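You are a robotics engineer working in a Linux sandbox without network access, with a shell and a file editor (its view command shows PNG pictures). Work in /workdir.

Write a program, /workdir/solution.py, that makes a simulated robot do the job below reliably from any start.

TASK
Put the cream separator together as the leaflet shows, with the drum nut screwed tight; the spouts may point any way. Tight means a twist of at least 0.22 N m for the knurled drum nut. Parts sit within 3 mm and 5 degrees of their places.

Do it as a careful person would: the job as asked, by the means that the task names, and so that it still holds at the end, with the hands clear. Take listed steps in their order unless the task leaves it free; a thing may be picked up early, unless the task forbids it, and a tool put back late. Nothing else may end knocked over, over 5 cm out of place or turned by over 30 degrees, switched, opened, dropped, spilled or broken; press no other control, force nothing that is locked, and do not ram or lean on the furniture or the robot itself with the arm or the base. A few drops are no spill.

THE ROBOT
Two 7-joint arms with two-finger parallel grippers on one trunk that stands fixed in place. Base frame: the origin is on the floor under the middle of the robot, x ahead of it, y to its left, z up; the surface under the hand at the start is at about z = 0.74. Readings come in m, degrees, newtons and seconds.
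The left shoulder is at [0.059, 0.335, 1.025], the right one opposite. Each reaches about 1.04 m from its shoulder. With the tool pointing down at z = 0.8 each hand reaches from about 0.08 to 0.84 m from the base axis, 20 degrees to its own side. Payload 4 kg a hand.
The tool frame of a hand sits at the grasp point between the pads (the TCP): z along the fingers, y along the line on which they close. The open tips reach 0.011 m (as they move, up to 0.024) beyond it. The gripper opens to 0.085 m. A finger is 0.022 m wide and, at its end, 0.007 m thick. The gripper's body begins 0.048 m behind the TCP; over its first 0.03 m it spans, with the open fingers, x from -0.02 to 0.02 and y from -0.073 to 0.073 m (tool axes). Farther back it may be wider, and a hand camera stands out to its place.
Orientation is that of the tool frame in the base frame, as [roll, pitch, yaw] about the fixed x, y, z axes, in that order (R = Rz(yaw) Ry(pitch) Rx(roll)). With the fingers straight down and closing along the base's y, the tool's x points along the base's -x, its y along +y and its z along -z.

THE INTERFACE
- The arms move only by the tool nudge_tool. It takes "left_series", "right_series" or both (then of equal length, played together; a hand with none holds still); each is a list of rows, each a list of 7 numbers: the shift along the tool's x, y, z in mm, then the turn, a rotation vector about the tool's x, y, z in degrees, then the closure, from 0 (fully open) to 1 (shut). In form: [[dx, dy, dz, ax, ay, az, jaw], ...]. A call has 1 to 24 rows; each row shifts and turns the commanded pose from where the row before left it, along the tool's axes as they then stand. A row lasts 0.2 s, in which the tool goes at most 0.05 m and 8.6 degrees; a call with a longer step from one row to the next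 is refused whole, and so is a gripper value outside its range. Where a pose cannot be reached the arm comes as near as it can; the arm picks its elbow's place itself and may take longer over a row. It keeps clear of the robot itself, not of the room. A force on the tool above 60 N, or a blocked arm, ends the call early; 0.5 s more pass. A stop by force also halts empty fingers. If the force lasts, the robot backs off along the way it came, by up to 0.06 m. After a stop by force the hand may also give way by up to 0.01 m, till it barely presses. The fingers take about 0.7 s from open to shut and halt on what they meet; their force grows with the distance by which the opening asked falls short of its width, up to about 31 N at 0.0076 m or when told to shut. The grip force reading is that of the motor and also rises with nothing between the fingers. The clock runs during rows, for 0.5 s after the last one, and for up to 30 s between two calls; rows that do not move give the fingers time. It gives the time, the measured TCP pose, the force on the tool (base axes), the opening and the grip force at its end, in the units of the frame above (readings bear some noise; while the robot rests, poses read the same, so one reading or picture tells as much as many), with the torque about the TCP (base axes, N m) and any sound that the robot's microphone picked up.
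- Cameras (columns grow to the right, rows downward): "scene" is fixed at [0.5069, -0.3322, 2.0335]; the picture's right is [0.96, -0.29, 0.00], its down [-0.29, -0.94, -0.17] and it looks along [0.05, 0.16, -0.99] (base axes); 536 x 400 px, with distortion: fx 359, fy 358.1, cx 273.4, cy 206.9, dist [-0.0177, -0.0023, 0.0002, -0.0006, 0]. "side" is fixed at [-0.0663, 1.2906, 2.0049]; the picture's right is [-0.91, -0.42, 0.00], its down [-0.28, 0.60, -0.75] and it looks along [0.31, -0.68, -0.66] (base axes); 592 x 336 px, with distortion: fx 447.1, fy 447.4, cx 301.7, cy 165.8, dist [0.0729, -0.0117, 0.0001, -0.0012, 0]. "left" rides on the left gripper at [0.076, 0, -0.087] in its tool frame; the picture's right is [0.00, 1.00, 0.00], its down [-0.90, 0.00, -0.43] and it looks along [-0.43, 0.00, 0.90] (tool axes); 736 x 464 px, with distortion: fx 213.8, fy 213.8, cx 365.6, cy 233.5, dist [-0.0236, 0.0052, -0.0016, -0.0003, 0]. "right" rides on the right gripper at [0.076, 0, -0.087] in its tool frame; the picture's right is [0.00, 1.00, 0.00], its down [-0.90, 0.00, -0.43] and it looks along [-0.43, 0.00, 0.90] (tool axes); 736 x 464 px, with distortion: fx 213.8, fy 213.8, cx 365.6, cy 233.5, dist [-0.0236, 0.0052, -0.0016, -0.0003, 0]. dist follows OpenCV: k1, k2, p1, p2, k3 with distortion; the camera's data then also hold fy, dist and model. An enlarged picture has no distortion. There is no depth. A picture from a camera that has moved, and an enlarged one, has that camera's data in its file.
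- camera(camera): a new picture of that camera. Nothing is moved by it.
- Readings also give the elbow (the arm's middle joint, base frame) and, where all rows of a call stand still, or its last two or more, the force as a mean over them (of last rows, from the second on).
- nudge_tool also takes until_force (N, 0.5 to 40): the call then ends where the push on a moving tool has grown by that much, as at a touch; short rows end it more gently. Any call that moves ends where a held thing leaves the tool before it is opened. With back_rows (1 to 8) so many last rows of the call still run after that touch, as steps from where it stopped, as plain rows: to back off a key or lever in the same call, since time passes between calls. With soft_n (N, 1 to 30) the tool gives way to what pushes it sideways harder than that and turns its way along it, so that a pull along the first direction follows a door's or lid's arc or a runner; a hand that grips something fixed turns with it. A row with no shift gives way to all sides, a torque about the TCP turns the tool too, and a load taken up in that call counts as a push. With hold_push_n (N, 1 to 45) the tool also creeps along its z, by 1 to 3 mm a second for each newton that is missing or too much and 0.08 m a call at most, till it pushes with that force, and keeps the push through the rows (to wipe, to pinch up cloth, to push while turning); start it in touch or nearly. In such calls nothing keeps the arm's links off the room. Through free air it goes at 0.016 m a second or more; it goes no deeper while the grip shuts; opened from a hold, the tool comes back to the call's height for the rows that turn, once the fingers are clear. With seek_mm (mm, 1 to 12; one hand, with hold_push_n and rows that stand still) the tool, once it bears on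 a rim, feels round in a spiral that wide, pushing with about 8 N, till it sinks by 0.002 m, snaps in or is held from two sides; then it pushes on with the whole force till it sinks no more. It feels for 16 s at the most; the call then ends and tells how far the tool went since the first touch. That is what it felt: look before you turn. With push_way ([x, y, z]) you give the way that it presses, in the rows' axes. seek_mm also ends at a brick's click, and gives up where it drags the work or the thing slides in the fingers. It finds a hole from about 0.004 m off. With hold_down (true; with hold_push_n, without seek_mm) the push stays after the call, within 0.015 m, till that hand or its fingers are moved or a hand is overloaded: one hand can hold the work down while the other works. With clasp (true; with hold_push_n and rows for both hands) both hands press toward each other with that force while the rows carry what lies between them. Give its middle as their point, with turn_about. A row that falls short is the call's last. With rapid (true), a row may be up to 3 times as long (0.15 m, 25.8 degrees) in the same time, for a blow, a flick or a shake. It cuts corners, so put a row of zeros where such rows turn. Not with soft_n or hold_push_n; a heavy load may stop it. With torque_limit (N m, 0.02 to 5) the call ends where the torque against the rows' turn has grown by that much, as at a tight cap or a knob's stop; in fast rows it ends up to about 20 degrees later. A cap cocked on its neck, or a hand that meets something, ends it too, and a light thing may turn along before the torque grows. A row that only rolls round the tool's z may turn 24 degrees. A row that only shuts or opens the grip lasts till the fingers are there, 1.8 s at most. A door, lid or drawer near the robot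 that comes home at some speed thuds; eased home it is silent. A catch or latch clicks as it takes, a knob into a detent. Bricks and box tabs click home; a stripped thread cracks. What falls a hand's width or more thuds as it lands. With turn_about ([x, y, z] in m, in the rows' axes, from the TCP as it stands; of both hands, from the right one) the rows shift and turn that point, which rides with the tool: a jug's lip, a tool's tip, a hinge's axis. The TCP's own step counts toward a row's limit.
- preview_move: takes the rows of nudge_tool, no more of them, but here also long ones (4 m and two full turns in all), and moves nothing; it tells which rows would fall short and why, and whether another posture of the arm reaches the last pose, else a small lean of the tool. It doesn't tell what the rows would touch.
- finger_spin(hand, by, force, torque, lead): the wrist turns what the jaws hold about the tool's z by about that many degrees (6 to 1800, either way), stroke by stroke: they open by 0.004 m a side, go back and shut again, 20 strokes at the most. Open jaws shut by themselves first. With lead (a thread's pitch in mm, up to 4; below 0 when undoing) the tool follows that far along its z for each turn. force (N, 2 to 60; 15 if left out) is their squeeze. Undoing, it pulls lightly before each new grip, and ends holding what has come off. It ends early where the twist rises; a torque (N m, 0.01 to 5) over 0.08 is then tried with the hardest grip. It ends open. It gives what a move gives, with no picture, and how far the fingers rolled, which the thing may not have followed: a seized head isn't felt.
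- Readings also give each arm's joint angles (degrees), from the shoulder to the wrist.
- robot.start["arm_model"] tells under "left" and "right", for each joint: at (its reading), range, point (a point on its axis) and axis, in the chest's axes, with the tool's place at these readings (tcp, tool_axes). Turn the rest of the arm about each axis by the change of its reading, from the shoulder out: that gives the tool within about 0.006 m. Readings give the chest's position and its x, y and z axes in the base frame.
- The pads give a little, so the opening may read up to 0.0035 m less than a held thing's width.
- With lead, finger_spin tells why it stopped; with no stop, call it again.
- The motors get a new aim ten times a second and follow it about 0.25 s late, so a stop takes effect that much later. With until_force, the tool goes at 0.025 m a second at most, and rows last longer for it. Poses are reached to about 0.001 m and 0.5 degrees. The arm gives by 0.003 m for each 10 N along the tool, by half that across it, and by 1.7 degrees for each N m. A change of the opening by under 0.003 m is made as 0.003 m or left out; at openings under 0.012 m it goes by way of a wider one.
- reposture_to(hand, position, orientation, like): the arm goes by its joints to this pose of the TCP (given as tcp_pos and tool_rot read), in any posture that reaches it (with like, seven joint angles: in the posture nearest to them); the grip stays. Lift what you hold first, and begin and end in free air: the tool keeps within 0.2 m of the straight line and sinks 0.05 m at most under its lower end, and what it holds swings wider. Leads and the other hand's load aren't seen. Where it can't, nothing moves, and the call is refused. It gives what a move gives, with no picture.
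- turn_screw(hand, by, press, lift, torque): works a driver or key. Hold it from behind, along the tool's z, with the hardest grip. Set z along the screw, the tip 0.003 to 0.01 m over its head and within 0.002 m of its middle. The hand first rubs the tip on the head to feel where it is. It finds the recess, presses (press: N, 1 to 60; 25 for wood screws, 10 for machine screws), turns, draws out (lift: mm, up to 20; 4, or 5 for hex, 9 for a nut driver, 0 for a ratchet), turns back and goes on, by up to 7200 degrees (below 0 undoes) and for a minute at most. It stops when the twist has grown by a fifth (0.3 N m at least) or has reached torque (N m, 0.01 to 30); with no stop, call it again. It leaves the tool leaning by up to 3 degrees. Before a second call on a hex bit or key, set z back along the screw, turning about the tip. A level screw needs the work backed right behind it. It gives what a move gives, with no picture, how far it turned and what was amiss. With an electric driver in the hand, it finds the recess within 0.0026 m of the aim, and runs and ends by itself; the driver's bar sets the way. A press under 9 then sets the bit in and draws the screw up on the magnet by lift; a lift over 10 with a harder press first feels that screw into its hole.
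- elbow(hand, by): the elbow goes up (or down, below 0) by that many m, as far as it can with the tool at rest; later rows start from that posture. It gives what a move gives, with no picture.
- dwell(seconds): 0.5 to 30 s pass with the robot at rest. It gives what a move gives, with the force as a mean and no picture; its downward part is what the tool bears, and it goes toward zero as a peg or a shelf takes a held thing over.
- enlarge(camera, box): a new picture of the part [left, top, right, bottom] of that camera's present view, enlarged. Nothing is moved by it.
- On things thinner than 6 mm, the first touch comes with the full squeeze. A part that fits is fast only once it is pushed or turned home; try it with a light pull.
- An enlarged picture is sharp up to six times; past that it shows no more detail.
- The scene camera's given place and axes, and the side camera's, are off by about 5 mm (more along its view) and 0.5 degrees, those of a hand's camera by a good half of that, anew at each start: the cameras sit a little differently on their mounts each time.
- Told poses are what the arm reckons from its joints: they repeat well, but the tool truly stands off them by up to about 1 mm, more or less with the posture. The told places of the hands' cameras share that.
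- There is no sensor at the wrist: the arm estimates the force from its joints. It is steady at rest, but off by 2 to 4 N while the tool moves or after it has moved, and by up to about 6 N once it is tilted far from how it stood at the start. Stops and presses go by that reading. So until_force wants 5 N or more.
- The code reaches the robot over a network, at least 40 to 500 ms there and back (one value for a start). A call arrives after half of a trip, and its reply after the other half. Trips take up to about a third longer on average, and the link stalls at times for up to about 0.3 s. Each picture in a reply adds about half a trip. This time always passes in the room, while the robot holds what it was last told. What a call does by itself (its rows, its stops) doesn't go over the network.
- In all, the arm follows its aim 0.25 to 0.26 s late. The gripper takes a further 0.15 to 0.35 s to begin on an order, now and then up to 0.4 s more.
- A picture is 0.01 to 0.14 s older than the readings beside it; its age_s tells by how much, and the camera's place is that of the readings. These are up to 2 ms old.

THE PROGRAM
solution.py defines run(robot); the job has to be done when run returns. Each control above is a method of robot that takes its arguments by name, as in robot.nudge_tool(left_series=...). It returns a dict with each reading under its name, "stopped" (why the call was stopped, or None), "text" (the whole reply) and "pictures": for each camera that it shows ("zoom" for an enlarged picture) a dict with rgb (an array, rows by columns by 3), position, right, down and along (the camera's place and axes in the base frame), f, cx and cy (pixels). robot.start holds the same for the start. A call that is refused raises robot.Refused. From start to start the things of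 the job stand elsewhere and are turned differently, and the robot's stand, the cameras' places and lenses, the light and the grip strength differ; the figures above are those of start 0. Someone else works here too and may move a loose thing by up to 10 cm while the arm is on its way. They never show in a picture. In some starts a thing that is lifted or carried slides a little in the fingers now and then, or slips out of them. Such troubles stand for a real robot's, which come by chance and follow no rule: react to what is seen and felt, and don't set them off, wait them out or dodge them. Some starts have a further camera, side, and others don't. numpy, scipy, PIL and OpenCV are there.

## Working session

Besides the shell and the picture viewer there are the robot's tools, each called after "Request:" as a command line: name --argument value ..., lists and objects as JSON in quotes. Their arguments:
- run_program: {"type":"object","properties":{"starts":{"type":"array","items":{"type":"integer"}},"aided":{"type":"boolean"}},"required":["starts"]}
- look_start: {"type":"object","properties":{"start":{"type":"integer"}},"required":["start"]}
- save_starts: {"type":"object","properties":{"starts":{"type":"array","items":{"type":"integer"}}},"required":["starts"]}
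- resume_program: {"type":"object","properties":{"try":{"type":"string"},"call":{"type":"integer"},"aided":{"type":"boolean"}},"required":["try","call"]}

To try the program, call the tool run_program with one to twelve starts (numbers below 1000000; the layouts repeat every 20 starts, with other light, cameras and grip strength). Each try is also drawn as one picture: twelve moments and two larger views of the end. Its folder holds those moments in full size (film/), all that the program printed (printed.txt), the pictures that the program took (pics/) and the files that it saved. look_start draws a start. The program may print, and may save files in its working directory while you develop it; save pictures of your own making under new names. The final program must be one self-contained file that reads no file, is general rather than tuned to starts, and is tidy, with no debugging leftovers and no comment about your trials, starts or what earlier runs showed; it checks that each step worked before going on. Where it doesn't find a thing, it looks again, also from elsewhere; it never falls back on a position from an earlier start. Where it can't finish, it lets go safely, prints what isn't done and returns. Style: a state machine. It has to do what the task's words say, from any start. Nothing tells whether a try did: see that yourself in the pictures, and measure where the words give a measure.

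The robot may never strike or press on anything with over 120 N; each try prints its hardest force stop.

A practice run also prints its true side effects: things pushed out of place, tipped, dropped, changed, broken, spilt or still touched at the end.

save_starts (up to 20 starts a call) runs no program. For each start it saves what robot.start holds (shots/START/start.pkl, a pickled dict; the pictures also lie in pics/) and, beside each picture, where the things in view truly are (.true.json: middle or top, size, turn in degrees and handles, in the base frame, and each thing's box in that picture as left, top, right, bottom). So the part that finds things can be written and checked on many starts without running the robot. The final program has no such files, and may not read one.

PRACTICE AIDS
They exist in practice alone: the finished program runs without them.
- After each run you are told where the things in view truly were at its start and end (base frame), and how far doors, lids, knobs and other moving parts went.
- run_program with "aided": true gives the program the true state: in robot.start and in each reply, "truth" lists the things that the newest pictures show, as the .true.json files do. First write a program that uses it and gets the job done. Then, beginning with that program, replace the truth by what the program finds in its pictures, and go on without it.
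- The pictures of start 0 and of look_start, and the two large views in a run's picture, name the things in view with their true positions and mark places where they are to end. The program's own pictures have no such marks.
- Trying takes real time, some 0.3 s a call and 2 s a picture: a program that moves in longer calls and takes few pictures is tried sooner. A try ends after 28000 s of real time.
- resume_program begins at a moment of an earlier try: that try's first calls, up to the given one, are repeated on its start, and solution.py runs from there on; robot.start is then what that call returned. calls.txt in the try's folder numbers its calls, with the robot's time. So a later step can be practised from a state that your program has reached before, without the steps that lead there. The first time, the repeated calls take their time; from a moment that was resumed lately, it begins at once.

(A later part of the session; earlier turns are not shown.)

Request:
run_program --starts '[40,41,42,43,44,45,46,47,48,49]'

```text
start 40: the program ran to its end; ended at 139 s after 67 calls; force stops 0; side effects: none; picture: runs/019_start40/film.png
truly, at the start (base frame, m): separator motor base middle [0.581, -0.126, 0.796], turned -93.0 degrees; drum base middle [0.384, 0.034, 0.787], turned -67.0 degrees; brass distributor middle [0.514, 0.075, 0.768], turned 81.0 degrees; cone disc middle [0.375, 0.357, 0.771], turned -76.0 degrees; cone disc middle [0.396, 0.271, 0.771], turned -76.0 degrees; cone disc middle [0.417, 0.186, 0.771], turned -76.0 degrees; cone disc middle [0.461, 0.378, 0.771], turned -76.0 degrees; cone disc middle [0.481, 0.292, 0.771], turned -76.0 degrees; cone disc middle [0.502, 0.207, 0.771], turned -76.0 degrees;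 cone disc middle [0.546, 0.399, 0.771], turned -76.0 degrees; cone disc middle [0.567, 0.313, 0.771], turned -76.0 degrees; blue parting cone middle [0.588, 0.228, 0.776], turned -76.0 degrees; drum hood middle [0.37, -0.082, 0.774], turned -92.0 degrees; white skim spout middle [0.407, -0.544, 0.756], turned -18.0 degrees; yellow cream spout middle [0.643, -0.301, 0.756], turned 93.0 degrees; float chamber middle [0.613, -0.483, 0.774], turned -90.0 degrees
truly, at the end (base frame, m): separator motor base middle [0.581, -0.126, 0.796], turned -93.0 degrees; drum base middle [0.581, -0.126, 0.876], turned -90.0 degrees; brass distributor middle [0.581, -0.126, 0.869], turned 81.0 degrees; cone disc middle [0.375, 0.357, 0.771], turned -76.0 degrees; cone disc middle [0.396, 0.271, 0.771], turned -76.0 degrees; cone disc middle [0.417, 0.186, 0.771], turned -76.0 degrees; cone disc middle [0.461, 0.378, 0.771], turned -76.0 degrees; cone disc middle [0.481, 0.292, 0.771], turned -76.0 degrees; cone disc middle [0.502, 0.207, 0.771], turned -76.0 degrees; cone disc middle [0.546, 0.399, 0.771], turned -76.0 degrees; cone disc middle [0.567, 0.313, 0.771], turned -76.0 degrees; blue parting cone middle [0.588, 0.228, 0.776], turned -76.0 degrees; drum hood middle [0.37, -0.082, 0.774], turned -92.0 degrees; white skim spout middle [0.407, -0.544, 0.756], turned -18.0 degrees; yellow cream spout middle [0.643, -0.301, 0.756], turned 93.0 degrees; float chamber middle [0.613, -0.483, 0.774], turned -90.0 degrees
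stack 3

start 41: the program ran to its end; ended at 144 s after 67 calls; force stops 0; side effects: cs feed is still touched; picture: runs/019_start41/film.png
truly, at the start (base frame, m): separator motor base middle [0.53, -0.05, 0.796], turned -90.0 degrees; drum base middle [0.419, 0.115, 0.787], turned 30.0 degrees; brass distributor middle [0.396, -0.217, 0.768], turned 97.0 degrees; cone disc middle [0.412, 0.431, 0.771], turned -84.0 degrees; cone disc middle [0.421, 0.343, 0.771], turned -84.0 degrees; cone disc middle [0.43, 0.255, 0.771], turned -84.0 degrees; cone disc middle [0.5, 0.439, 0.771], turned -84.0 degrees; cone disc middle [0.509, 0.352, 0.771], turned -84.0 degrees; cone disc middle [0.518, 0.264, 0.771], turned -84.0 degrees; cone disc middle [0.588, 0.448, 0.771], turned -84.0 degrees; cone disc middle [0.596, 0.361, 0.771], turned -84.0 degrees; blue parting cone middle [0.605, 0.273, 0.776], turned -84.0 degrees; drum hood middle [0.36, -0.008, 0.774], turned 179.0 degrees; white skim spout middle [0.337, -0.379, 0.756], turned 174.0 degrees; yellow cream spout middle [0.642, -0.275, 0.756], turned 74.0 degrees; float chamber middle [0.524, -0.484, 0.774], turned -55.0 degrees
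truly, at the end (base frame, m): separator motor base middle [0.53, -0.05, 0.796], turned -90.0 degrees; drum base middle [0.53, -0.05, 0.876], turned 3.0 degrees; brass distributor middle [0.531, -0.05, 0.921], turned 97.0 degrees; cone disc middle [0.412, 0.431, 0.771], turned -84.0 degrees; cone disc middle [0.421, 0.343, 0.771], turned -84.0 degrees; cone disc middle [0.43, 0.255, 0.771], turned -84.0 degrees; cone disc middle [0.5, 0.439, 0.771], turned -84.0 degrees; cone disc middle [0.509, 0.352, 0.771], turned -84.0 degrees; cone disc middle [0.518, 0.264, 0.771], turned -84.0 degrees; cone disc middle [0.588, 0.448, 0.771], turned -84.0 degrees; cone disc middle [0.596, 0.361, 0.771], turned -84.0 degrees; blue parting cone middle [0.605, 0.273, 0.776], turned -84.0 degrees; drum hood middle [0.36, -0.008, 0.774], turned 179.0 degrees; white skim spout middle [0.337, -0.379, 0.756], turned 174.0 degrees; yellow cream spout middle [0.642, -0.275, 0.756], turned 74.0 degrees; float chamber middle [0.524, -0.484, 0.774], turned -55.0 degrees
stack 2

start 42: the program ran to its end; ended at 160 s after 71 calls; force stops 0; side effects: none; picture: runs/019_start42/film.png
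truly, at the start (base frame, m): separator motor base middle [0.58, -0.15, 0.796], turned -90.0 degrees; drum base middle [0.377, -0.012, 0.787], turned -94.0 degrees; brass distributor middle [0.407, -0.098, 0.768], turned -92.0 degrees; cone disc middle [0.436, 0.281, 0.771], turned -61.0 degrees; cone disc middle [0.479, 0.204, 0.771], turned -61.0 degrees; cone disc middle [0.522, 0.127, 0.771], turned -61.0 degrees; cone disc middle [0.513, 0.323, 0.771], turned -61.0 degrees; cone disc middle [0.556, 0.247, 0.771], turned -61.0 degrees; cone disc middle [0.599, 0.17, 0.771], turned -61.0 degrees; cone disc middle [0.59, 0.366, 0.771], turned -61.0 degrees; cone disc middle [0.633, 0.289, 0.771], turned -61.0 degrees; blue parting cone middle [0.675, 0.212, 0.776], turned -61.0 degrees; drum hood middle [0.39, -0.225, 0.774], turned 105.0 degrees; white skim spout middle [0.399, -0.388, 0.756], turned 175.0 degrees; yellow cream spout middle [0.596, -0.33, 0.756], turned 91.0 degrees; float chamber middle [0.602, -0.482, 0.774], turned -95.0 degrees
truly, at the end (base frame, m): separator motor base middle [0.58, -0.15, 0.796], turned -90.0 degrees; drum base middle [0.58, -0.15, 0.876], turned -92.0 degrees; brass distributor middle [0.58, -0.15, 0.869], turned -87.0 degrees; cone disc middle [0.436, 0.281, 0.771], turned -61.0 degrees; cone disc middle [0.479, 0.204, 0.771], turned -61.0 degrees; cone disc middle [0.522, 0.127, 0.771], turned -61.0 degrees; cone disc middle [0.513, 0.323, 0.771], turned -61.0 degrees; cone disc middle [0.556, 0.247, 0.771], turned -61.0 degrees; cone disc middle [0.599, 0.17, 0.771], turned -61.0 degrees; cone disc middle [0.59, 0.366, 0.771], turned -61.0 degrees; cone disc middle [0.633, 0.289, 0.771], turned -61.0 degrees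; blue parting cone middle [0.675, 0.212, 0.776], turned -61.0 degrees; drum hood middle [0.39, -0.225, 0.774], turned 105.0 degrees; white skim spout middle [0.399, -0.388, 0.756], turned 175.0 degrees; yellow cream spout middle [0.596, -0.33, 0.756], turned 91.0 degrees; float chamber middle [0.602, -0.482, 0.774], turned -95.0 degrees
stack 3

start 43: the program ran to its end; ended at 165 s after 71 calls; force stops 0; side effects: none; picture: runs/019_start43/film.png
truly, at the start (base frame, m): separator motor base middle [0.613, -0.205, 0.796], turned -5.0 degrees; drum base middle [0.444, -0.022, 0.787], turned -97.0 degrees; brass distributor middle [0.596, -0.38, 0.768], turned 150.0 degrees; cone disc middle [0.421, 0.282, 0.771], turned -86.0 degrees; cone disc middle [0.427, 0.194, 0.771], turned -86.0 degrees; cone disc middle [0.433, 0.106, 0.771], turned -86.0 degrees; cone disc middle [0.509, 0.288, 0.771], turned -86.0 degrees; cone disc middle [0.515, 0.2, 0.771], turned -86.0 degrees; cone disc middle [0.521, 0.112, 0.771], turned -86.0 degrees; cone disc middle [0.597, 0.294, 0.771], turned -86.0 degrees; cone disc middle [0.603, 0.206, 0.771], turned -86.0 degrees; blue parting cone middle [0.609, 0.118, 0.776], turned -86.0 degrees; drum hood middle [0.387, -0.281, 0.774], turned 107.0 degrees; white skim spout middle [0.393, -0.54, 0.756], turned 147.0 degrees; yellow cream spout middle [0.856, -0.594, 0.756], turned 34.0 degrees; float chamber middle [0.593, -0.643, 0.774], turned 102.0 degrees
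truly, at the end (base frame, m): separator motor base middle [0.613, -0.205, 0.796], turned -5.0 degrees; drum base middle [0.613, -0.205, 0.876], turned -94.0 degrees; brass distributor middle [0.613, -0.205, 0.869], turned 154.0 degrees; cone disc middle [0.421, 0.282, 0.771], turned -86.0 degrees; cone disc middle [0.427, 0.194, 0.771], turned -86.0 degrees; cone disc middle [0.433, 0.106, 0.771], turned -86.0 degrees; cone disc middle [0.509, 0.288, 0.771], turned -86.0 degrees; cone disc middle [0.515, 0.2, 0.771], turned -86.0 degrees; cone disc middle [0.521, 0.112, 0.771], turned -86.0 degrees; cone disc middle [0.597, 0.294, 0.771], turned -86.0 degrees; cone disc middle [0.603, 0.206, 0.771], turned -86.0 degrees; blue parting cone middle [0.609, 0.118, 0.776], turned -86.0 degrees; drum hood middle [0.387, -0.281, 0.774], turned 107.0 degrees; white skim spout middle [0.393, -0.54, 0.756], turned 147.0 degrees; yellow cream spout middle [0.856, -0.594, 0.756], turned 34.0 degrees; float chamber middle [0.593, -0.643, 0.774], turned 102.0 degrees
stack 3

start 44: the program ran to its end; ended at 143 s after 71 calls; force stops 0; side effects: none; picture: runs/019_start44/film.png
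truly, at the start (base frame, m): separator motor base middle [0.58, -0.25, 0.796], turned -90.0 degrees; drum base middle [0.382, -0.082, 0.787], turned -89.0 degrees; brass distributor middle [0.428, -0.19, 0.768], turned 99.0 degrees; cone disc middle [0.513, 0.162, 0.771], turned -88.0 degrees; cone disc middle [0.517, 0.074, 0.771], turned -88.0 degrees; cone disc middle [0.52, -0.014, 0.771], turned -88.0 degrees; cone disc middle [0.601, 0.166, 0.771], turned -88.0 degrees; cone disc middle [0.605, 0.078, 0.771], turned -88.0 degrees; cone disc middle [0.608, -0.01, 0.771], turned -88.0 degrees; cone disc middle [0.689, 0.17, 0.771], turned -88.0 degrees; cone disc middle [0.693, 0.082, 0.771], turned -88.0 degrees; blue parting cone middle [0.696, -0.006, 0.776], turned -88.0 degrees; drum hood middle [0.412, -0.29, 0.774], turned -172.0 degrees; white skim spout middle [0.387, -0.509, 0.756], turned -166.0 degrees; yellow cream spout middle [0.784, -0.369, 0.756], turned 172.0 degrees; float chamber middle [0.578, -0.663, 0.774], turned 84.0 degrees
truly, at the end (base frame, m): separator motor base middle [0.58, -0.25, 0.796], turned -90.0 degrees; drum base middle [0.58, -0.25, 0.876], turned -87.0 degrees; brass distributor middle [0.58, -0.25, 0.869], turned 98.0 degrees; cone disc middle [0.513, 0.162, 0.771], turned -88.0 degrees; cone disc middle [0.517, 0.074, 0.771], turned -88.0 degrees; cone disc middle [0.52, -0.014, 0.771], turned -88.0 degrees; cone disc middle [0.601, 0.166, 0.771], turned -88.0 degrees; cone disc middle [0.605, 0.078, 0.771], turned -88.0 degrees; cone disc middle [0.608, -0.01, 0.771], turned -88.0 degrees; cone disc middle [0.689, 0.17, 0.771], turned -88.0 degrees; cone disc middle [0.693, 0.082, 0.771], turned -88.0 degrees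; blue parting cone middle [0.696, -0.006, 0.776], turned -88.0 degrees; drum hood middle [0.412, -0.29, 0.774], turned -172.0 degrees; white skim spout middle [0.387, -0.509, 0.756], turned -166.0 degrees; yellow cream spout middle [0.784, -0.369, 0.756], turned 172.0 degrees; float chamber middle [0.578, -0.663, 0.774], turned 84.0 degrees
stack 3

start 45: the program ran to its end; ended at 150 s after 69 calls; force stops 0; side effects: none; picture: runs/019_start45/film.png
truly, at the start (base frame, m): separator motor base middle [0.65, -0.274, 0.796], turned 88.0 degrees; drum base middle [0.323, -0.083, 0.787], turned -68.0 degrees; brass distributor middle [0.417, -0.194, 0.768], turned 69.0 degrees; cone disc middle [0.301, 0.254, 0.771], turned -98.0 degrees; cone disc middle [0.289, 0.167, 0.771], turned -98.0 degrees; cone disc middle [0.277, 0.079, 0.771], turned -98.0 degrees; cone disc middle [0.388, 0.241, 0.771], turned -98.0 degrees; cone disc middle [0.376, 0.154, 0.771], turned -98.0 degrees; cone disc middle [0.364, 0.067, 0.771], turned -98.0 degrees; cone disc middle [0.476, 0.229, 0.771], turned -98.0 degrees; cone disc middle [0.463, 0.142, 0.771], turned -98.0 degrees; blue parting cone middle [0.451, 0.055, 0.776], turned -98.0 degrees; drum hood middle [0.402, -0.321, 0.774], turned 116.0 degrees; white skim spout middle [0.281, -0.646, 0.756], turned 13.0 degrees; yellow cream spout middle [0.499, -0.472, 0.756], turned 87.0 degrees; float chamber middle [0.516, -0.649, 0.774], turned 16.0 degrees
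truly, at the end (base frame, m): separator motor base middle [0.65, -0.274, 0.796], turned 88.0 degrees; drum base middle [0.65, -0.274, 0.876], turned -95.0 degrees; brass distributor middle [0.65, -0.274, 0.869], turned 69.0 degrees; cone disc middle [0.301, 0.254, 0.771], turned -98.0 degrees; cone disc middle [0.289, 0.167, 0.771], turned -98.0 degrees; cone disc middle [0.277, 0.079, 0.771], turned -98.0 degrees; cone disc middle [0.388, 0.241, 0.771], turned -98.0 degrees; cone disc middle [0.376, 0.154, 0.771], turned -98.0 degrees; cone disc middle [0.364, 0.067, 0.771], turned -98.0 degrees; cone disc middle [0.476, 0.229, 0.771], turned -98.0 degrees; cone disc middle [0.463, 0.142, 0.771], turned -98.0 degrees; blue parting cone middle [0.451, 0.055, 0.776], turned -98.0 degrees; drum hood middle [0.402, -0.321, 0.774], turned 116.0 degrees; white skim spout middle [0.281, -0.646, 0.756], turned 13.0 degrees; yellow cream spout middle [0.499, -0.472, 0.756], turned 87.0 degrees; float chamber middle [0.516, -0.649, 0.774], turned 16.0 degrees
stack 3

start 46: the program ran to its end; ended at 141 s after 66 calls; force stops 0; side effects: none; picture: runs/019_start46/film.png
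truly, at the start (base frame, m): separator motor base middle [0.707, -0.127, 0.796], turned -175.0 degrees; drum base middle [0.427, -0.06, 0.787], turned -73.0 degrees; brass distributor middle [0.317, -0.079, 0.768], turned -115.0 degrees; cone disc middle [0.327, 0.351, 0.771], turned -83.0 degrees; cone disc middle [0.338, 0.264, 0.771], turned -83.0 degrees; cone disc middle [0.348, 0.177, 0.771], turned -83.0 degrees; cone disc middle [0.415, 0.362, 0.771], turned -83.0 degrees; cone disc middle [0.425, 0.274, 0.771], turned -83.0 degrees; cone disc middle [0.435, 0.187, 0.771], turned -83.0 degrees; cone disc middle [0.502, 0.372, 0.771], turned -83.0 degrees; cone disc middle [0.512, 0.285, 0.771], turned -83.0 degrees; blue parting cone middle [0.523, 0.197, 0.776], turned -83.0 degrees; drum hood middle [0.427, -0.205, 0.774], turned 171.0 degrees; white skim spout middle [0.37, -0.468, 0.756], turned -177.0 degrees; yellow cream spout middle [0.582, -0.341, 0.756], turned 85.0 degrees; float chamber middle [0.534, -0.541, 0.774], turned 91.0 degrees
truly, at the end (base frame, m): separator motor base middle [0.707, -0.127, 0.796], turned -175.0 degrees; drum base middle [0.707, -0.127, 0.876], turned -88.0 degrees; brass distributor middle [0.707, -0.128, 0.869], turned -67.0 degrees; cone disc middle [0.327, 0.351, 0.771], turned -83.0 degrees; cone disc middle [0.338, 0.264, 0.771], turned -83.0 degrees; cone disc middle [0.348, 0.177, 0.771], turned -83.0 degrees; cone disc middle [0.415, 0.362, 0.771], turned -83.0 degrees; cone disc middle [0.425, 0.274, 0.771], turned -83.0 degrees; cone disc middle [0.435, 0.187, 0.771], turned -83.0 degrees; cone disc middle [0.502, 0.372, 0.771], turned -83.0 degrees; cone disc middle [0.512, 0.285, 0.771], turned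 -83.0 degrees; blue parting cone middle [0.523, 0.197, 0.776], turned -83.0 degrees; drum hood middle [0.427, -0.205, 0.774], turned 171.0 degrees; white skim spout middle [0.37, -0.468, 0.756], turned -177.0 degrees; yellow cream spout middle [0.582, -0.341, 0.756], turned 85.0 degrees; float chamber middle [0.534, -0.541, 0.774], turned 91.0 degrees
stack 3

start 47: the program ran to its end; ended at 161 s after 71 calls; force stops 0; side effects: none; picture: runs/019_start47/film.png
truly, at the start (base frame, m): separator motor base middle [0.503, -0.212, 0.796], turned 175.0 degrees; drum base middle [0.419, -0.02, 0.787], turned -99.0 degrees; brass distributor middle [0.321, -0.163, 0.768], turned -146.0 degrees; cone disc middle [0.465, 0.303, 0.771], turned -101.0 degrees; cone disc middle [0.448, 0.216, 0.771], turned -101.0 degrees; cone disc middle [0.431, 0.13, 0.771], turned -101.0 degrees; cone disc middle [0.551, 0.286, 0.771], turned -101.0 degrees; cone disc middle [0.534, 0.2, 0.771], turned -101.0 degrees; cone disc middle [0.518, 0.113, 0.771], turned -101.0 degrees; cone disc middle [0.637, 0.27, 0.771], turned -101.0 degrees; cone disc middle [0.621, 0.183, 0.771], turned -101.0 degrees; blue parting cone middle [0.604, 0.097, 0.776], turned -101.0 degrees; drum hood middle [0.322, -0.29, 0.774], turned -78.0 degrees; white skim spout middle [0.354, -0.505, 0.756], turned 37.0 degrees; yellow cream spout middle [0.575, -0.418, 0.756], turned 94.0 degrees; float chamber middle [0.556, -0.602, 0.774], turned -88.0 degrees
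truly, at the end (base frame, m): separator motor base middle [0.503, -0.212, 0.796], turned 175.0 degrees; drum base middle [0.503, -0.212, 0.876], turned -97.0 degrees; brass distributor middle [0.503, -0.212, 0.869], turned -146.0 degrees; cone disc middle [0.465, 0.303, 0.771], turned -101.0 degrees; cone disc middle [0.448, 0.216, 0.771], turned -101.0 degrees; cone disc middle [0.431, 0.13, 0.771], turned -101.0 degrees; cone disc middle [0.551, 0.286, 0.771], turned -101.0 degrees; cone disc middle [0.534, 0.2, 0.771], turned -101.0 degrees; cone disc middle [0.518, 0.113, 0.771], turned -101.0 degrees; cone disc middle [0.637, 0.27, 0.771], turned -101.0 degrees; cone disc middle [0.621, 0.183, 0.771], turned -101.0 degrees; blue parting cone middle [0.604, 0.097, 0.776], turned -101.0 degrees; drum hood middle [0.322, -0.29, 0.774], turned -78.0 degrees; white skim spout middle [0.354, -0.505, 0.756], turned 37.0 degrees; yellow cream spout middle [0.575, -0.418, 0.756], turned 94.0 degrees; float chamber middle [0.556, -0.602, 0.774], turned -88.0 degrees
stack 3

start 48: the program ran to its end; ended at 117 s after 54 calls; force stops 0; side effects: none; picture: runs/019_start48/film.png
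truly, at the start (base frame, m): separator motor base middle [0.501, -0.173, 0.796], turned -75.0 degrees; drum base middle [0.325, 0.036, 0.787], turned -74.0 degrees; brass distributor middle [0.259, -0.08, 0.768], turned 40.0 degrees; cone disc middle [0.359, 0.361, 0.771], turned -101.0 degrees; cone disc middle [0.342, 0.274, 0.771], turned -101.0 degrees; cone disc middle [0.326, 0.188, 0.771], turned -101.0 degrees; cone disc middle [0.446, 0.344, 0.771], turned -101.0 degrees; cone disc middle [0.429, 0.258, 0.771], turned -101.0 degrees; cone disc middle [0.412, 0.171, 0.771], turned -101.0 degrees; cone disc middle [0.532, 0.327, 0.771], turned -101.0 degrees; cone disc middle [0.515, 0.241, 0.771], turned -101.0 degrees; blue parting cone middle [0.498, 0.154, 0.776], turned -101.0 degrees; drum hood middle [0.321, -0.233, 0.774], turned 128.0 degrees; white skim spout middle [0.323, -0.453, 0.756], turned -5.0 degrees; yellow cream spout middle [0.743, -0.229, 0.756], turned 96.0 degrees; float chamber middle [0.503, -0.479, 0.774], turned 103.0 degrees
truly, at the end (base frame, m): separator motor base middle [0.501, -0.173, 0.796], turned -75.0 degrees; drum base middle [0.501, -0.173, 0.876], turned -72.0 degrees; brass distributor middle [0.5, -0.172, 0.869], turned 41.0 degrees; cone disc middle [0.359, 0.361, 0.771], turned -101.0 degrees; cone disc middle [0.342, 0.274, 0.771], turned -101.0 degrees; cone disc middle [0.326, 0.188, 0.771], turned -101.0 degrees; cone disc middle [0.446, 0.344, 0.771], turned -101.0 degrees; cone disc middle [0.429, 0.258, 0.771], turned -101.0 degrees; cone disc middle [0.412, 0.171, 0.771], turned -101.0 degrees; cone disc middle [0.532, 0.327, 0.771], turned -101.0 degrees; cone disc middle [0.515, 0.241, 0.771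], turned -101.0 degrees; blue parting cone middle [0.498, 0.154, 0.776], turned -101.0 degrees; drum hood middle [0.321, -0.233, 0.774], turned 128.0 degrees; white skim spout middle [0.323, -0.453, 0.756], turned -5.0 degrees; yellow cream spout middle [0.743, -0.229, 0.756], turned 96.0 degrees; float chamber middle [0.503, -0.479, 0.774], turned 103.0 degrees
stack 3

start 49: the program ran to its end; ended at 117 s after 53 calls; force stops 0; side effects: none; picture: runs/019_start49/film.png
truly, at the start (base frame, m): separator motor base middle [0.536, -0.186, 0.796], turned -179.0 degrees; drum base middle [0.431, -0.027, 0.787], turned 166.0 degrees; brass distributor middle [0.296, -0.093, 0.768], turned -121.0 degrees; cone disc middle [0.36, 0.339, 0.771], turned -97.0 degrees; cone disc middle [0.349, 0.251, 0.771], turned -97.0 degrees; cone disc middle [0.339, 0.164, 0.771], turned -97.0 degrees; cone disc middle [0.447, 0.329, 0.771], turned -97.0 degrees; cone disc middle [0.437, 0.241, 0.771], turned -97.0 degrees; cone disc middle [0.427, 0.154, 0.771], turned -97.0 degrees; cone disc middle [0.535, 0.318, 0.771], turned -97.0 degrees; cone disc middle [0.524, 0.231, 0.771], turned -97.0 degrees; blue parting cone middle [0.514, 0.143, 0.776], turned -97.0 degrees; drum hood middle [0.301, -0.248, 0.774], turned -99.0 degrees; white skim spout middle [0.485, -0.388, 0.756], turned -1.0 degrees; yellow cream spout middle [0.761, -0.195, 0.756], turned -178.0 degrees; float chamber middle [0.523, -0.627, 0.774], turned -4.0 degrees
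truly, at the end (base frame, m): separator motor base middle [0.536, -0.186, 0.796], turned -179.0 degrees; drum base middle [0.536, -0.186, 0.876], turned -178.0 degrees; brass distributor middle [0.537, -0.186, 0.869], turned -128.0 degrees; cone disc middle [0.36, 0.339, 0.771], turned -97.0 degrees; cone disc middle [0.349, 0.251, 0.771], turned -97.0 degrees; cone disc middle [0.339, 0.164, 0.771], turned -97.0 degrees; cone disc middle [0.447, 0.329, 0.771], turned -97.0 degrees; cone disc middle [0.437, 0.241, 0.771], turned -97.0 degrees; cone disc middle [0.427, 0.154, 0.771], turned -97.0 degrees; cone disc middle [0.535, 0.318, 0.771], turned -97.0 degrees; cone disc middle [0.524, 0.231, 0.771], turned -97.0 degrees; blue parting cone middle [0.514, 0.143, 0.776], turned -97.0 degrees; drum hood middle [0.301, -0.248, 0.774], turned -99.0 degrees; white skim spout middle [0.485, -0.388, 0.756], turned -1.0 degrees; yellow cream spout middle [0.761, -0.195, 0.756], turned -178.0 degrees; float chamber middle [0.523, -0.627, 0.774], turned -4.0 degrees
stack 3
```

```bash
cd /workdir; grep -E "TROUBLE|Error|REFUSED|== SEARCH" runs/019_*/out.txt | cut -c1-220; python3 dev/t11.py runs/019_*
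```

```text
runs/019_start41/out.txt: 144.0 #67 TROUBLE the distributor sticks 0.0519 m over its seat
019_start40 motor [ 581. -124.] tap [(array([775., 175.]), -55)] tap:l2.1 L45 -54>90 0.8s
019_start41 motor [529. -52.] tap [(array([746., -57.]), -177)] tap:r5.6 L12 2>90 lay(700,-268) | tap:l1.7 L50 -90>75 1.2s
019_start42 motor [ 581. -152.] tap [(array([820., -20.]), 69)] tap:r1.3 L45 68>-90 0.6s
019_start43 motor [ 613. -205.] tap [(array([683., -55.]), -104)] tap:l2.6 L45 -103>170 0.7s
019_start44 motor [ 582. -251.] tap [(array([ 324., -258.]), -105)] tap:l3.9 L0 -105>30 lay(627,424) | tap:r1.0 L45 30>-100 0.8s
019_start45 motor [ 648. -273.] tap [(array([543., 177.]), 141)] tap:l3.7 L0 -39>-60 lay(575,147) | tap:r1.6 L45 120>115 1.4s
019_start46 motor [ 708. -129.] tap [(array([615., 148.]), -95)] dist:r2.9 L10 -50>0 | nut:r3.2 L10 -75>15 | tap:l4.2 L0 -95>75 lay(622,428) | tap:r1.2 L45 75>145 1.0s
019_start47 motor [ 504. -210.] tap [(array([583.,  -5.]), -136)] INFEASIBLE tap 0.6s
019_start48 motor [ 500. -173.] tap [(array([552.,  83.]), -179)] tap:r4.6 L0 1>-90 lay(700,-91) | tap:r1.6 L45 90>-90 0.9s
019_start49 motor [ 536. -187.] tap [(array([ 589., -339.]), 89)] tap:r2.9 L45 89>-90 0.7s
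```

Request:
run_program --starts '[51,52,53,54,55,56,57,58,59]'

```text
start 51: the program ran to its end; ended at 134 s after 65 calls; force stops 0; side effects: none; picture: runs/020_start51/film.png
truly, at the start (base frame, m): separator motor base middle [0.572, -0.093, 0.796], turned -89.0 degrees; drum base middle [0.382, 0.051, 0.787], turned 46.0 degrees; brass distributor middle [0.424, -0.057, 0.768], turned -102.0 degrees; cone disc middle [0.437, 0.4, 0.771], turned -107.0 degrees; cone disc middle [0.411, 0.316, 0.771], turned -107.0 degrees; cone disc middle [0.385, 0.232, 0.771], turned -107.0 degrees; cone disc middle [0.521, 0.375, 0.771], turned -107.0 degrees; cone disc middle [0.495, 0.29, 0.771], turned -107.0 degrees; cone disc middle [0.469, 0.206, 0.771], turned -107.0 degrees; cone disc middle [0.605, 0.349, 0.771], turned -107.0 degrees; cone disc middle [0.579, 0.265, 0.771], turned -107.0 degrees; blue parting cone middle [0.553, 0.18, 0.776], turned -107.0 degrees; drum hood middle [0.387, -0.196, 0.774], turned -21.0 degrees; white skim spout middle [0.415, -0.434, 0.756], turned -13.0 degrees; yellow cream spout middle [0.623, -0.3, 0.756], turned 90.0 degrees; float chamber middle [0.583, -0.45, 0.774], turned 95.0 degrees
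truly, at the end (base frame, m): separator motor base middle [0.572, -0.093, 0.796], turned -89.0 degrees; drum base middle [0.572, -0.093, 0.876], turned 4.0 degrees; brass distributor middle [0.573, -0.094, 0.869], turned -102.0 degrees; cone disc middle [0.437, 0.4, 0.771], turned -107.0 degrees; cone disc middle [0.411, 0.316, 0.771], turned -107.0 degrees; cone disc middle [0.385, 0.232, 0.771], turned -107.0 degrees; cone disc middle [0.521, 0.375, 0.771], turned -107.0 degrees; cone disc middle [0.495, 0.29, 0.771], turned -107.0 degrees; cone disc middle [0.469, 0.206, 0.771], turned -107.0 degrees; cone disc middle [0.605, 0.349, 0.771], turned -107.0 degrees; cone disc middle [0.579, 0.265, 0.771], turned -107.0 degrees; blue parting cone middle [0.553, 0.18, 0.776], turned -107.0 degrees; drum hood middle [0.387, -0.196, 0.774], turned -21.0 degrees; white skim spout middle [0.415, -0.434, 0.756], turned -13.0 degrees; yellow cream spout middle [0.623, -0.3, 0.756], turned 90.0 degrees; float chamber middle [0.583, -0.45, 0.774], turned 95.0 degrees
stack 3

start 52: the program ran to its end; ended at 127 s after 53 calls; force stops 0; side effects: none; picture: runs/020_start52/film.png
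truly, at the start (base frame, m): separator motor base middle [0.533, -0.275, 0.796], turned 3.0 degrees; drum base middle [0.384, -0.088, 0.787], turned -95.0 degrees; brass distributor middle [0.487, -0.134, 0.768], turned -91.0 degrees; cone disc middle [0.385, 0.192, 0.771], turned -84.0 degrees; cone disc middle [0.394, 0.104, 0.771], turned -84.0 degrees; cone disc middle [0.403, 0.016, 0.771], turned -84.0 degrees; cone disc middle [0.472, 0.201, 0.771], turned -84.0 degrees; cone disc middle [0.481, 0.113, 0.771], turned -84.0 degrees; cone disc middle [0.49, 0.025, 0.771], turned -84.0 degrees; cone disc middle [0.56, 0.209, 0.771], turned -84.0 degrees; cone disc middle [0.569, 0.122, 0.771], turned -84.0 degrees; blue parting cone middle [0.578, 0.034, 0.776], turned -84.0 degrees; drum hood middle [0.38, -0.269, 0.774], turned 98.0 degrees; white skim spout middle [0.398, -0.627, 0.756], turned -32.0 degrees; yellow cream spout middle [0.625, -0.465, 0.756], turned 91.0 degrees; float chamber middle [0.59, -0.643, 0.774], turned -89.0 degrees
truly, at the end (base frame, m): separator motor base middle [0.533, -0.275, 0.796], turned 3.0 degrees; drum base middle [0.533, -0.275, 0.876], turned -83.0 degrees; brass distributor middle [0.533, -0.275, 0.869], turned -111.0 degrees; cone disc middle [0.385, 0.192, 0.771], turned -84.0 degrees; cone disc middle [0.394, 0.104, 0.771], turned -84.0 degrees; cone disc middle [0.403, 0.016, 0.771], turned -84.0 degrees; cone disc middle [0.472, 0.201, 0.771], turned -84.0 degrees; cone disc middle [0.481, 0.113, 0.771], turned -84.0 degrees; cone disc middle [0.49, 0.025, 0.771], turned -84.0 degrees; cone disc middle [0.56, 0.209, 0.771], turned -84.0 degrees; cone disc middle [0.569, 0.122, 0.771], turned -84.0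 degrees; blue parting cone middle [0.578, 0.034, 0.776], turned -84.0 degrees; drum hood middle [0.38, -0.269, 0.774], turned 98.0 degrees; white skim spout middle [0.398, -0.627, 0.756], turned -32.0 degrees; yellow cream spout middle [0.625, -0.465, 0.756], turned 91.0 degrees; float chamber middle [0.59, -0.643, 0.774], turned -89.0 degrees
stack 3

start 53: the program ran to its end; ended at 128 s after 58 calls; force stops 0; side effects: cs drum is still touched; picture: runs/020_start53/film.png
truly, at the start (base frame, m): separator motor base middle [0.535, -0.103, 0.796], turned -89.0 degrees; drum base middle [0.36, 0.055, 0.787], turned -90.0 degrees; brass distributor middle [0.376, -0.039, 0.768], turned 152.0 degrees; cone disc middle [0.364, 0.34, 0.771], turned -95.0 degrees; cone disc middle [0.357, 0.252, 0.771], turned -95.0 degrees; cone disc middle [0.35, 0.165, 0.771], turned -95.0 degrees; cone disc middle [0.452, 0.333, 0.771], turned -95.0 degrees; cone disc middle [0.445, 0.245, 0.771], turned -95.0 degrees; cone disc middle [0.438, 0.158, 0.771], turned -95.0 degrees; cone disc middle [0.54, 0.326, 0.771], turned -95.0 degrees; cone disc middle [0.532, 0.238, 0.771], turned -95.0 degrees; blue parting cone middle [0.525, 0.151, 0.776], turned -95.0 degrees; drum hood middle [0.359, -0.139, 0.774], turned 23.0 degrees; white skim spout middle [0.38, -0.411, 0.756], turned -177.0 degrees; yellow cream spout middle [0.659, -0.271, 0.756], turned 90.0 degrees; float chamber middle [0.531, -0.462, 0.774], turned -89.0 degrees
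truly, at the end (base frame, m): separator motor base middle [0.535, -0.103, 0.796], turned -89.0 degrees; drum base middle [0.534, -0.102, 0.882], turned -52.0 degrees; brass distributor middle [0.376, -0.039, 0.768], turned 152.0 degrees; cone disc middle [0.364, 0.34, 0.771], turned -95.0 degrees; cone disc middle [0.357, 0.252, 0.771], turned -95.0 degrees; cone disc middle [0.35, 0.165, 0.771], turned -95.0 degrees; cone disc middle [0.452, 0.333, 0.771], turned -95.0 degrees; cone disc middle [0.445, 0.245, 0.771], turned -95.0 degrees; cone disc middle [0.438, 0.158, 0.771], turned -95.0 degrees; cone disc middle [0.54, 0.326, 0.771], turned -95.0 degrees; cone disc middle [0.532, 0.238, 0.771], turned -95.0 degrees; blue parting cone middle [0.525, 0.151, 0.776], turned -95.0 degrees; drum hood middle [0.359, -0.139, 0.774], turned 23.0 degrees; white skim spout middle [0.38, -0.411, 0.756], turned -177.0 degrees; yellow cream spout middle [0.659, -0.271, 0.756], turned 90.0 degrees; float chamber middle [0.531, -0.462, 0.774], turned -89.0 degrees
stack 1

start 54: the program ran to its end; ended at 140 s after 70 calls; force stops 0; side effects: none; picture: runs/020_start54/film.png
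truly, at the start (base frame, m): separator motor base middle [0.48, -0.2, 0.796], turned -90.0 degrees; drum base middle [0.287, -0.073, 0.787], turned 11.0 degrees; brass distributor middle [0.38, -0.337, 0.768], turned 52.0 degrees; cone disc middle [0.298, 0.219, 0.771], turned -78.0 degrees; cone disc middle [0.316, 0.133, 0.771], turned -78.0 degrees; cone disc middle [0.335, 0.047, 0.771], turned -78.0 degrees; cone disc middle [0.384, 0.237, 0.771], turned -78.0 degrees; cone disc middle [0.402, 0.151, 0.771], turned -78.0 degrees; cone disc middle [0.421, 0.065, 0.771], turned -78.0 degrees; cone disc middle [0.47, 0.256, 0.771], turned -78.0 degrees; cone disc middle [0.488, 0.169, 0.771], turned -78.0 degrees; blue parting cone middle [0.507, 0.083, 0.776], turned -78.0 degrees; drum hood middle [0.324, -0.217, 0.774], turned 36.0 degrees; white skim spout middle [0.291, -0.545, 0.756], turned -17.0 degrees; yellow cream spout middle [0.53, -0.423, 0.756], turned 98.0 degrees; float chamber middle [0.49, -0.59, 0.774], turned -89.0 degrees
truly, at the end (base frame, m): separator motor base middle [0.48, -0.2, 0.796], turned -90.0 degrees; drum base middle [0.48, -0.2, 0.876], turned -1.0 degrees; brass distributor middle [0.48, -0.199, 0.869], turned 52.0 degrees; cone disc middle [0.298, 0.219, 0.771], turned -78.0 degrees; cone disc middle [0.316, 0.133, 0.771], turned -78.0 degrees; cone disc middle [0.335, 0.047, 0.771], turned -78.0 degrees; cone disc middle [0.384, 0.237, 0.771], turned -78.0 degrees; cone disc middle [0.402, 0.151, 0.771], turned -78.0 degrees; cone disc middle [0.421, 0.065, 0.771], turned -78.0 degrees; cone disc middle [0.47, 0.256, 0.771], turned -78.0 degrees; cone disc middle [0.488, 0.169, 0.771], turned -78.0 degrees; blue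 parting cone middle [0.507, 0.083, 0.776], turned -78.0 degrees; drum hood middle [0.324, -0.217, 0.774], turned 36.0 degrees; white skim spout middle [0.291, -0.545, 0.756], turned -17.0 degrees; yellow cream spout middle [0.53, -0.423, 0.756], turned 98.0 degrees; float chamber middle [0.49, -0.59, 0.774], turned -89.0 degrees
stack 3

start 55: the program ran to its end; ended at 132 s after 56 calls; force stops 0; side effects: none; picture: runs/020_start55/film.png
truly, at the start (base frame, m): separator motor base middle [0.763, -0.317, 0.796], turned -97.0 degrees; drum base middle [0.28, -0.08, 0.787], turned -78.0 degrees; brass distributor middle [0.417, -0.221, 0.768], turned 85.0 degrees; cone disc middle [0.325, 0.251, 0.771], turned -104.0 degrees; cone disc middle [0.305, 0.166, 0.771], turned -104.0 degrees; cone disc middle [0.284, 0.08, 0.771], turned -104.0 degrees; cone disc middle [0.411, 0.23, 0.771], turned -104.0 degrees; cone disc middle [0.39, 0.145, 0.771], turned -104.0 degrees; cone disc middle [0.369, 0.059, 0.771], turned -104.0 degrees; cone disc middle [0.496, 0.209, 0.771], turned -104.0 degrees; cone disc middle [0.475, 0.124, 0.771], turned -104.0 degrees; blue parting cone middle [0.455, 0.039, 0.776], turned -104.0 degrees; drum hood middle [0.307, -0.192, 0.774], turned -77.0 degrees; white skim spout middle [0.31, -0.537, 0.756], turned -8.0 degrees; yellow cream spout middle [0.506, -0.455, 0.756], turned 88.0 degrees; float chamber middle [0.537, -0.633, 0.774], turned -51.0 degrees
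truly, at the end (base frame, m): separator motor base middle [0.763, -0.317, 0.796], turned -97.0 degrees; drum base middle [0.763, -0.317, 0.876], turned -11.0 degrees; brass distributor middle [0.764, -0.317, 0.869], turned 153.0 degrees; cone disc middle [0.325, 0.251, 0.771], turned -104.0 degrees; cone disc middle [0.305, 0.166, 0.771], turned -104.0 degrees; cone disc middle [0.284, 0.08, 0.771], turned -104.0 degrees; cone disc middle [0.411, 0.23, 0.771], turned -104.0 degrees; cone disc middle [0.39, 0.145, 0.771], turned -104.0 degrees; cone disc middle [0.369, 0.059, 0.771], turned -104.0 degrees; cone disc middle [0.496, 0.209, 0.771], turned -104.0 degrees; cone disc middle [0.475, 0.124, 0.771], turned -104.0 degrees; blue parting cone middle [0.455, 0.039, 0.776], turned -104.0 degrees; drum hood middle [0.307, -0.192, 0.774], turned -77.0 degrees; white skim spout middle [0.31, -0.537, 0.756], turned -8.0 degrees; yellow cream spout middle [0.506, -0.455, 0.756], turned 88.0 degrees; float chamber middle [0.537, -0.633, 0.774], turned -51.0 degrees
stack 3

start 56: the program ran to its end; ended at 158 s after 69 calls; force stops 0; side effects: none; picture: runs/020_start56/film.png
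truly, at the start (base frame, m): separator motor base middle [0.47, -0.239, 0.796], turned -93.0 degrees; drum base middle [0.301, -0.045, 0.787], turned -72.0 degrees; brass distributor middle [0.3, -0.15, 0.768], turned -90.0 degrees; cone disc middle [0.396, 0.273, 0.771], turned -100.0 degrees; cone disc middle [0.381, 0.186, 0.771], turned -100.0 degrees; cone disc middle [0.366, 0.1, 0.771], turned -100.0 degrees; cone disc middle [0.482, 0.258, 0.771], turned -100.0 degrees; cone disc middle [0.468, 0.172, 0.771], turned -100.0 degrees; cone disc middle [0.453, 0.085, 0.771], turned -100.0 degrees; cone disc middle [0.569, 0.244, 0.771], turned -100.0 degrees; cone disc middle [0.554, 0.157, 0.771], turned -100.0 degrees; blue parting cone middle [0.54, 0.07, 0.776], turned -100.0 degrees; drum hood middle [0.31, -0.291, 0.774], turned -45.0 degrees; white skim spout middle [0.32, -0.465, 0.756], turned -3.0 degrees; yellow cream spout middle [0.696, -0.317, 0.756], turned -22.0 degrees; float chamber middle [0.485, -0.548, 0.774], turned -89.0 degrees
truly, at the end (base frame, m): separator motor base middle [0.47, -0.239, 0.796], turned -93.0 degrees; drum base middle [0.47, -0.239, 0.876], turned -96.0 degrees; brass distributor middle [0.469, -0.239, 0.869], turned -92.0 degrees; cone disc middle [0.396, 0.273, 0.771], turned -100.0 degrees; cone disc middle [0.381, 0.186, 0.771], turned -100.0 degrees; cone disc middle [0.366, 0.1, 0.771], turned -100.0 degrees; cone disc middle [0.482, 0.258, 0.771], turned -100.0 degrees; cone disc middle [0.468, 0.172, 0.771], turned -100.0 degrees; cone disc middle [0.453, 0.085, 0.771], turned -100.0 degrees; cone disc middle [0.569, 0.244, 0.771], turned -100.0 degrees; cone disc middle [0.554, 0.157, 0.771], turned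 -100.0 degrees; blue parting cone middle [0.54, 0.07, 0.776], turned -100.0 degrees; drum hood middle [0.31, -0.291, 0.774], turned -45.0 degrees; white skim spout middle [0.32, -0.465, 0.756], turned -3.0 degrees; yellow cream spout middle [0.696, -0.317, 0.756], turned -22.0 degrees; float chamber middle [0.485, -0.548, 0.774], turned -89.0 degrees
stack 3

start 57: the program ran to its end; ended at 124 s after 58 calls; force stops 0; side effects: cs drum is still touched; picture: runs/020_start57/film.png
truly, at the start (base frame, m): separator motor base middle [0.48, -0.2, 0.796], turned -90.0 degrees; drum base middle [0.317, -0.048, 0.787], turned -108.0 degrees; brass distributor middle [0.282, -0.148, 0.768], turned -93.0 degrees; cone disc middle [0.282, 0.244, 0.771], turned -89.0 degrees; cone disc middle [0.283, 0.156, 0.771], turned -89.0 degrees; cone disc middle [0.284, 0.068, 0.771], turned -89.0 degrees; cone disc middle [0.37, 0.245, 0.771], turned -89.0 degrees; cone disc middle [0.371, 0.157, 0.771], turned -89.0 degrees; cone disc middle [0.372, 0.069, 0.771], turned -89.0 degrees; cone disc middle [0.458, 0.246, 0.771], turned -89.0 degrees; cone disc middle [0.459, 0.158, 0.771], turned -89.0 degrees; blue parting cone middle [0.46, 0.07, 0.776], turned -89.0 degrees; drum hood middle [0.292, -0.234, 0.774], turned 5.0 degrees; white skim spout middle [0.341, -0.484, 0.756], turned 170.0 degrees; yellow cream spout middle [0.539, -0.427, 0.756], turned 179.0 degrees; float chamber middle [0.542, -0.607, 0.774], turned 90.0 degrees
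truly, at the end (base frame, m): separator motor base middle [0.48, -0.2, 0.796], turned -90.0 degrees; drum base middle [0.48, -0.199, 0.88], turned -77.0 degrees; brass distributor middle [0.282, -0.148, 0.768], turned -93.0 degrees; cone disc middle [0.282, 0.244, 0.771], turned -89.0 degrees; cone disc middle [0.283, 0.156, 0.771], turned -89.0 degrees; cone disc middle [0.284, 0.068, 0.771], turned -89.0 degrees; cone disc middle [0.37, 0.245, 0.771], turned -89.0 degrees; cone disc middle [0.371, 0.157, 0.771], turned -89.0 degrees; cone disc middle [0.372, 0.069, 0.771], turned -89.0 degrees; cone disc middle [0.458, 0.246, 0.771], turned -89.0 degrees; cone disc middle [0.459, 0.158, 0.771], turned -89.0 degrees; blue parting cone middle [0.46, 0.07, 0.776], turned -89.0 degrees; drum hood middle [0.292, -0.234, 0.774], turned 5.0 degrees; white skim spout middle [0.341, -0.484, 0.756], turned 170.0 degrees; yellow cream spout middle [0.539, -0.427, 0.756], turned 179.0 degrees; float chamber middle [0.542, -0.607, 0.774], turned 90.0 degrees
stack 1

start 58: the program ran to its end; ended at 168 s after 74 calls; force stops 0; side effects: none; picture: runs/020_start58/film.png
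truly, at the start (base frame, m): separator motor base middle [0.768, -0.138, 0.796], turned 19.0 degrees; drum base middle [0.353, 0.019, 0.787], turned -102.0 degrees; brass distributor middle [0.36, -0.163, 0.768], turned 126.0 degrees; cone disc middle [0.373, 0.348, 0.771], turned -100.0 degrees; cone disc middle [0.357, 0.261, 0.771], turned -100.0 degrees; cone disc middle [0.342, 0.175, 0.771], turned -100.0 degrees; cone disc middle [0.459, 0.332, 0.771], turned -100.0 degrees; cone disc middle [0.444, 0.246, 0.771], turned -100.0 degrees; cone disc middle [0.428, 0.159, 0.771], turned -100.0 degrees; cone disc middle [0.546, 0.317, 0.771], turned -100.0 degrees; cone disc middle [0.53, 0.23, 0.771], turned -100.0 degrees; blue parting cone middle [0.515, 0.143, 0.776], turned -100.0 degrees; drum hood middle [0.516, -0.192, 0.774], turned 6.0 degrees; white skim spout middle [0.377, -0.474, 0.756], turned -2.0 degrees; yellow cream spout middle [0.592, -0.356, 0.756], turned 88.0 degrees; float chamber middle [0.547, -0.52, 0.774], turned -102.0 degrees
truly, at the end (base frame, m): separator motor base middle [0.768, -0.138, 0.796], turned 19.0 degrees; drum base middle [0.768, -0.138, 0.876], turned -71.0 degrees; brass distributor middle [0.768, -0.137, 0.869], turned 67.0 degrees; cone disc middle [0.373, 0.348, 0.771], turned -100.0 degrees; cone disc middle [0.357, 0.261, 0.771], turned -100.0 degrees; cone disc middle [0.342, 0.175, 0.771], turned -100.0 degrees; cone disc middle [0.459, 0.332, 0.771], turned -100.0 degrees; cone disc middle [0.444, 0.246, 0.771], turned -100.0 degrees; cone disc middle [0.428, 0.159, 0.771], turned -100.0 degrees; cone disc middle [0.546, 0.317, 0.771], turned -100.0 degrees; cone disc middle [0.53, 0.23, 0.771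], turned -100.0 degrees; blue parting cone middle [0.515, 0.143, 0.776], turned -100.0 degrees; drum hood middle [0.516, -0.192, 0.774], turned 6.0 degrees; white skim spout middle [0.377, -0.474, 0.756], turned -2.0 degrees; yellow cream spout middle [0.592, -0.356, 0.756], turned 88.0 degrees; float chamber middle [0.547, -0.52, 0.774], turned -102.0 degrees
stack 3

start 59: the program ran to its end; ended at 119 s after 53 calls; force stops 0; side effects: none; picture: runs/020_start59/film.png
truly, at the start (base frame, m): separator motor base middle [0.527, -0.164, 0.796], turned -167.0 degrees; drum base middle [0.378, 0.049, 0.787], turned -84.0 degrees; brass distributor middle [0.327, -0.058, 0.768], turned 0.0 degrees; cone disc middle [0.372, 0.338, 0.771], turned -90.0 degrees; cone disc middle [0.372, 0.25, 0.771], turned -90.0 degrees; cone disc middle [0.372, 0.162, 0.771], turned -90.0 degrees; cone disc middle [0.46, 0.338, 0.771], turned -90.0 degrees; cone disc middle [0.46, 0.25, 0.771], turned -90.0 degrees; cone disc middle [0.46, 0.162, 0.771], turned -90.0 degrees; cone disc middle [0.548, 0.338, 0.771], turned -90.0 degrees; cone disc middle [0.548, 0.25, 0.771], turned -90.0 degrees; blue parting cone middle [0.548, 0.162, 0.776], turned -90.0 degrees; drum hood middle [0.325, -0.242, 0.774], turned 15.0 degrees; white skim spout middle [0.337, -0.507, 0.756], turned -30.0 degrees; yellow cream spout middle [0.784, -0.156, 0.756], turned 136.0 degrees; float chamber middle [0.554, -0.512, 0.774], turned -81.0 degrees
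truly, at the end (base frame, m): separator motor base middle [0.527, -0.164, 0.796], turned -167.0 degrees; drum base middle [0.527, -0.164, 0.876], turned -75.0 degrees; brass distributor middle [0.527, -0.164, 0.869], turned 0.0 degrees; cone disc middle [0.372, 0.338, 0.771], turned -90.0 degrees; cone disc middle [0.372, 0.25, 0.771], turned -90.0 degrees; cone disc middle [0.372, 0.162, 0.771], turned -90.0 degrees; cone disc middle [0.46, 0.338, 0.771], turned -90.0 degrees; cone disc middle [0.46, 0.25, 0.771], turned -90.0 degrees; cone disc middle [0.46, 0.162, 0.771], turned -90.0 degrees; cone disc middle [0.548, 0.338, 0.771], turned -90.0 degrees; cone disc middle [0.548, 0.25, 0.771], turned -90.0 degrees; blue parting cone middle [0.548, 0.162, 0.776], turned -90.0 degrees; drum hood middle [0.325, -0.242, 0.774], turned 15.0 degrees; white skim spout middle [0.337, -0.507, 0.756], turned -30.0 degrees; yellow cream spout middle [0.784, -0.156, 0.756], turned 136.0 degrees; float chamber middle [0.554, -0.512, 0.774], turned -81.0 degrees
stack 3
```

```bash
cd /workdir; grep -E "TROUBLE|Error|REFUSED|== SEARCH" runs/020_*/out.txt | cut -c1-220; python3 dev/t11.py runs/020_*; tail -11 runs/019_start41/out.txt | cut -c1-200
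```

```text
runs/020_start53/out.txt: 127.9 #58 TROUBLE the drum base sticks 0.0071 m over its seat
runs/020_start57/out.txt: 124.1 #58 TROUBLE the drum base sticks 0.0085 m over its seat
020_start51 motor [571. -94.] tap [(array([ 736., -101.]), -96)] tap:l4.2 L45 -95>-165 0.5s
020_start52 motor [ 533. -276.] tap [(array([755.,  32.]), 50)] tap:r4.6 L24 50>90 lay(700,108) | tap:r1.3 L45 90>-100 0.9s
020_start53 motor [ 535. -102.] tap [(array([ 795., -222.]), -47)] MISSING drum nut | tap:r4.3 L12 -47>-15 lay(708,-342) | tap:l1.4 L50 -15>-165 0.7s
020_start54 motor [ 480. -200.] tap [(array([602.,  97.]), -100)] tap:l2.6 L45 -99>75 1.1s
020_start55 motor [ 762. -318.] tap [(array([ 616., -131.]), -80)] dist:r3.0 L10 -75>-5 | hood:r2.7 L-20 95>125 | nut:r4.6 L10 95>0 | tap:r2.9 L45 -79>-130 1.2s
020_start56 motor [ 471. -239.] tap [(array([599., -67.]), 149)] tap:l4.2 L0 -31>-90 lay(500,468) | tap:r1.0 L45 90>120 1.0s
020_start57 motor [ 481. -200.] tap [(array([ 610., -202.]), 91)] tap:r4.0 L50 91>125 0.6s
020_start58 motor [ 766. -138.] tap [(array([ 594., -131.]), -134)] dist:r3.9 L-20 -59>-120 | disc:r2.7 L30 35>45 | disc:r2.7 L20 15>0 | nut:r3.7 L20 90>15 | spou:l2.7 L40 -105>-60 | tap:l6.4 L-12 -133>75 lay(662,388) | tap:r1.5 L45 75>155 1.0s
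020_start59 motor [ 527. -166.] tap [(array([664.,  91.]), -81)] MISSING float | tap:l2.4 L45 -80>-175 1.0s
 134.2 #61 == CARRY 2 
 135.6 #62     . nudge_tool l n=4  p=[ 397.  -217.7  798.4] f=[-0.2  0.8 -1.3] tq=[-0.08 -0.06 -0.03] w=23.7 j=[ 52  60 -15  57  14  65 -16]  
 139.4 #63     . nudge_tool l n=16  p=[528.4 -50.9 984.7] f=[ 0.6  0.1 -1.5] tq=[-0.1   0.03 -0.03] w=23.7 j=[ 32  45 -17  52  11  84   5]  
 139.4 #63 == FIT 2 
 139.4 #64    see distributor 1 sup 0.94 n 60 [ 0.05 -0.05 -0.88  0.16  0.06  0.01]
 139.4 #64    see drum base 2 sup 0.84 n 158 [ 1.21  1.37 -0.19  0.    0.    0.  ]
 141.2 #65     . nudge_tool l n=4 {'until_force': 8.0} p=[530.8 -49.7 973.7] f=[ 1.4  0.7 -0.7] tq=[-0.09  0.23  0.13] w=23.7 j=[ 32  45 -16  53  12  83   5]  
 141.2 #66    see distributor 1 sup 0.92 n 59 [-0.44  0.2   0.01  0.06 -0.    0.  ]
 141.2 #66    see drum base 2 sup 0.85 n 151 [-0.33 -0.16 -0.29  0.    0.    0.  ]
 144.0 #67     . nudge_tool l n=14 {'until_force': 8.0} p=[531.7 -50.6 939.1] f=[ 1.   1.3 -1.1] tq=[-0.26  0.11  0.06] w=23.7 j=[ 32  47 -16  57  12  78   4] stopped in row 4 (left hand): the force o
 144.0 #67 TROUBLE the distributor sticks 0.0519 m over its seat
```

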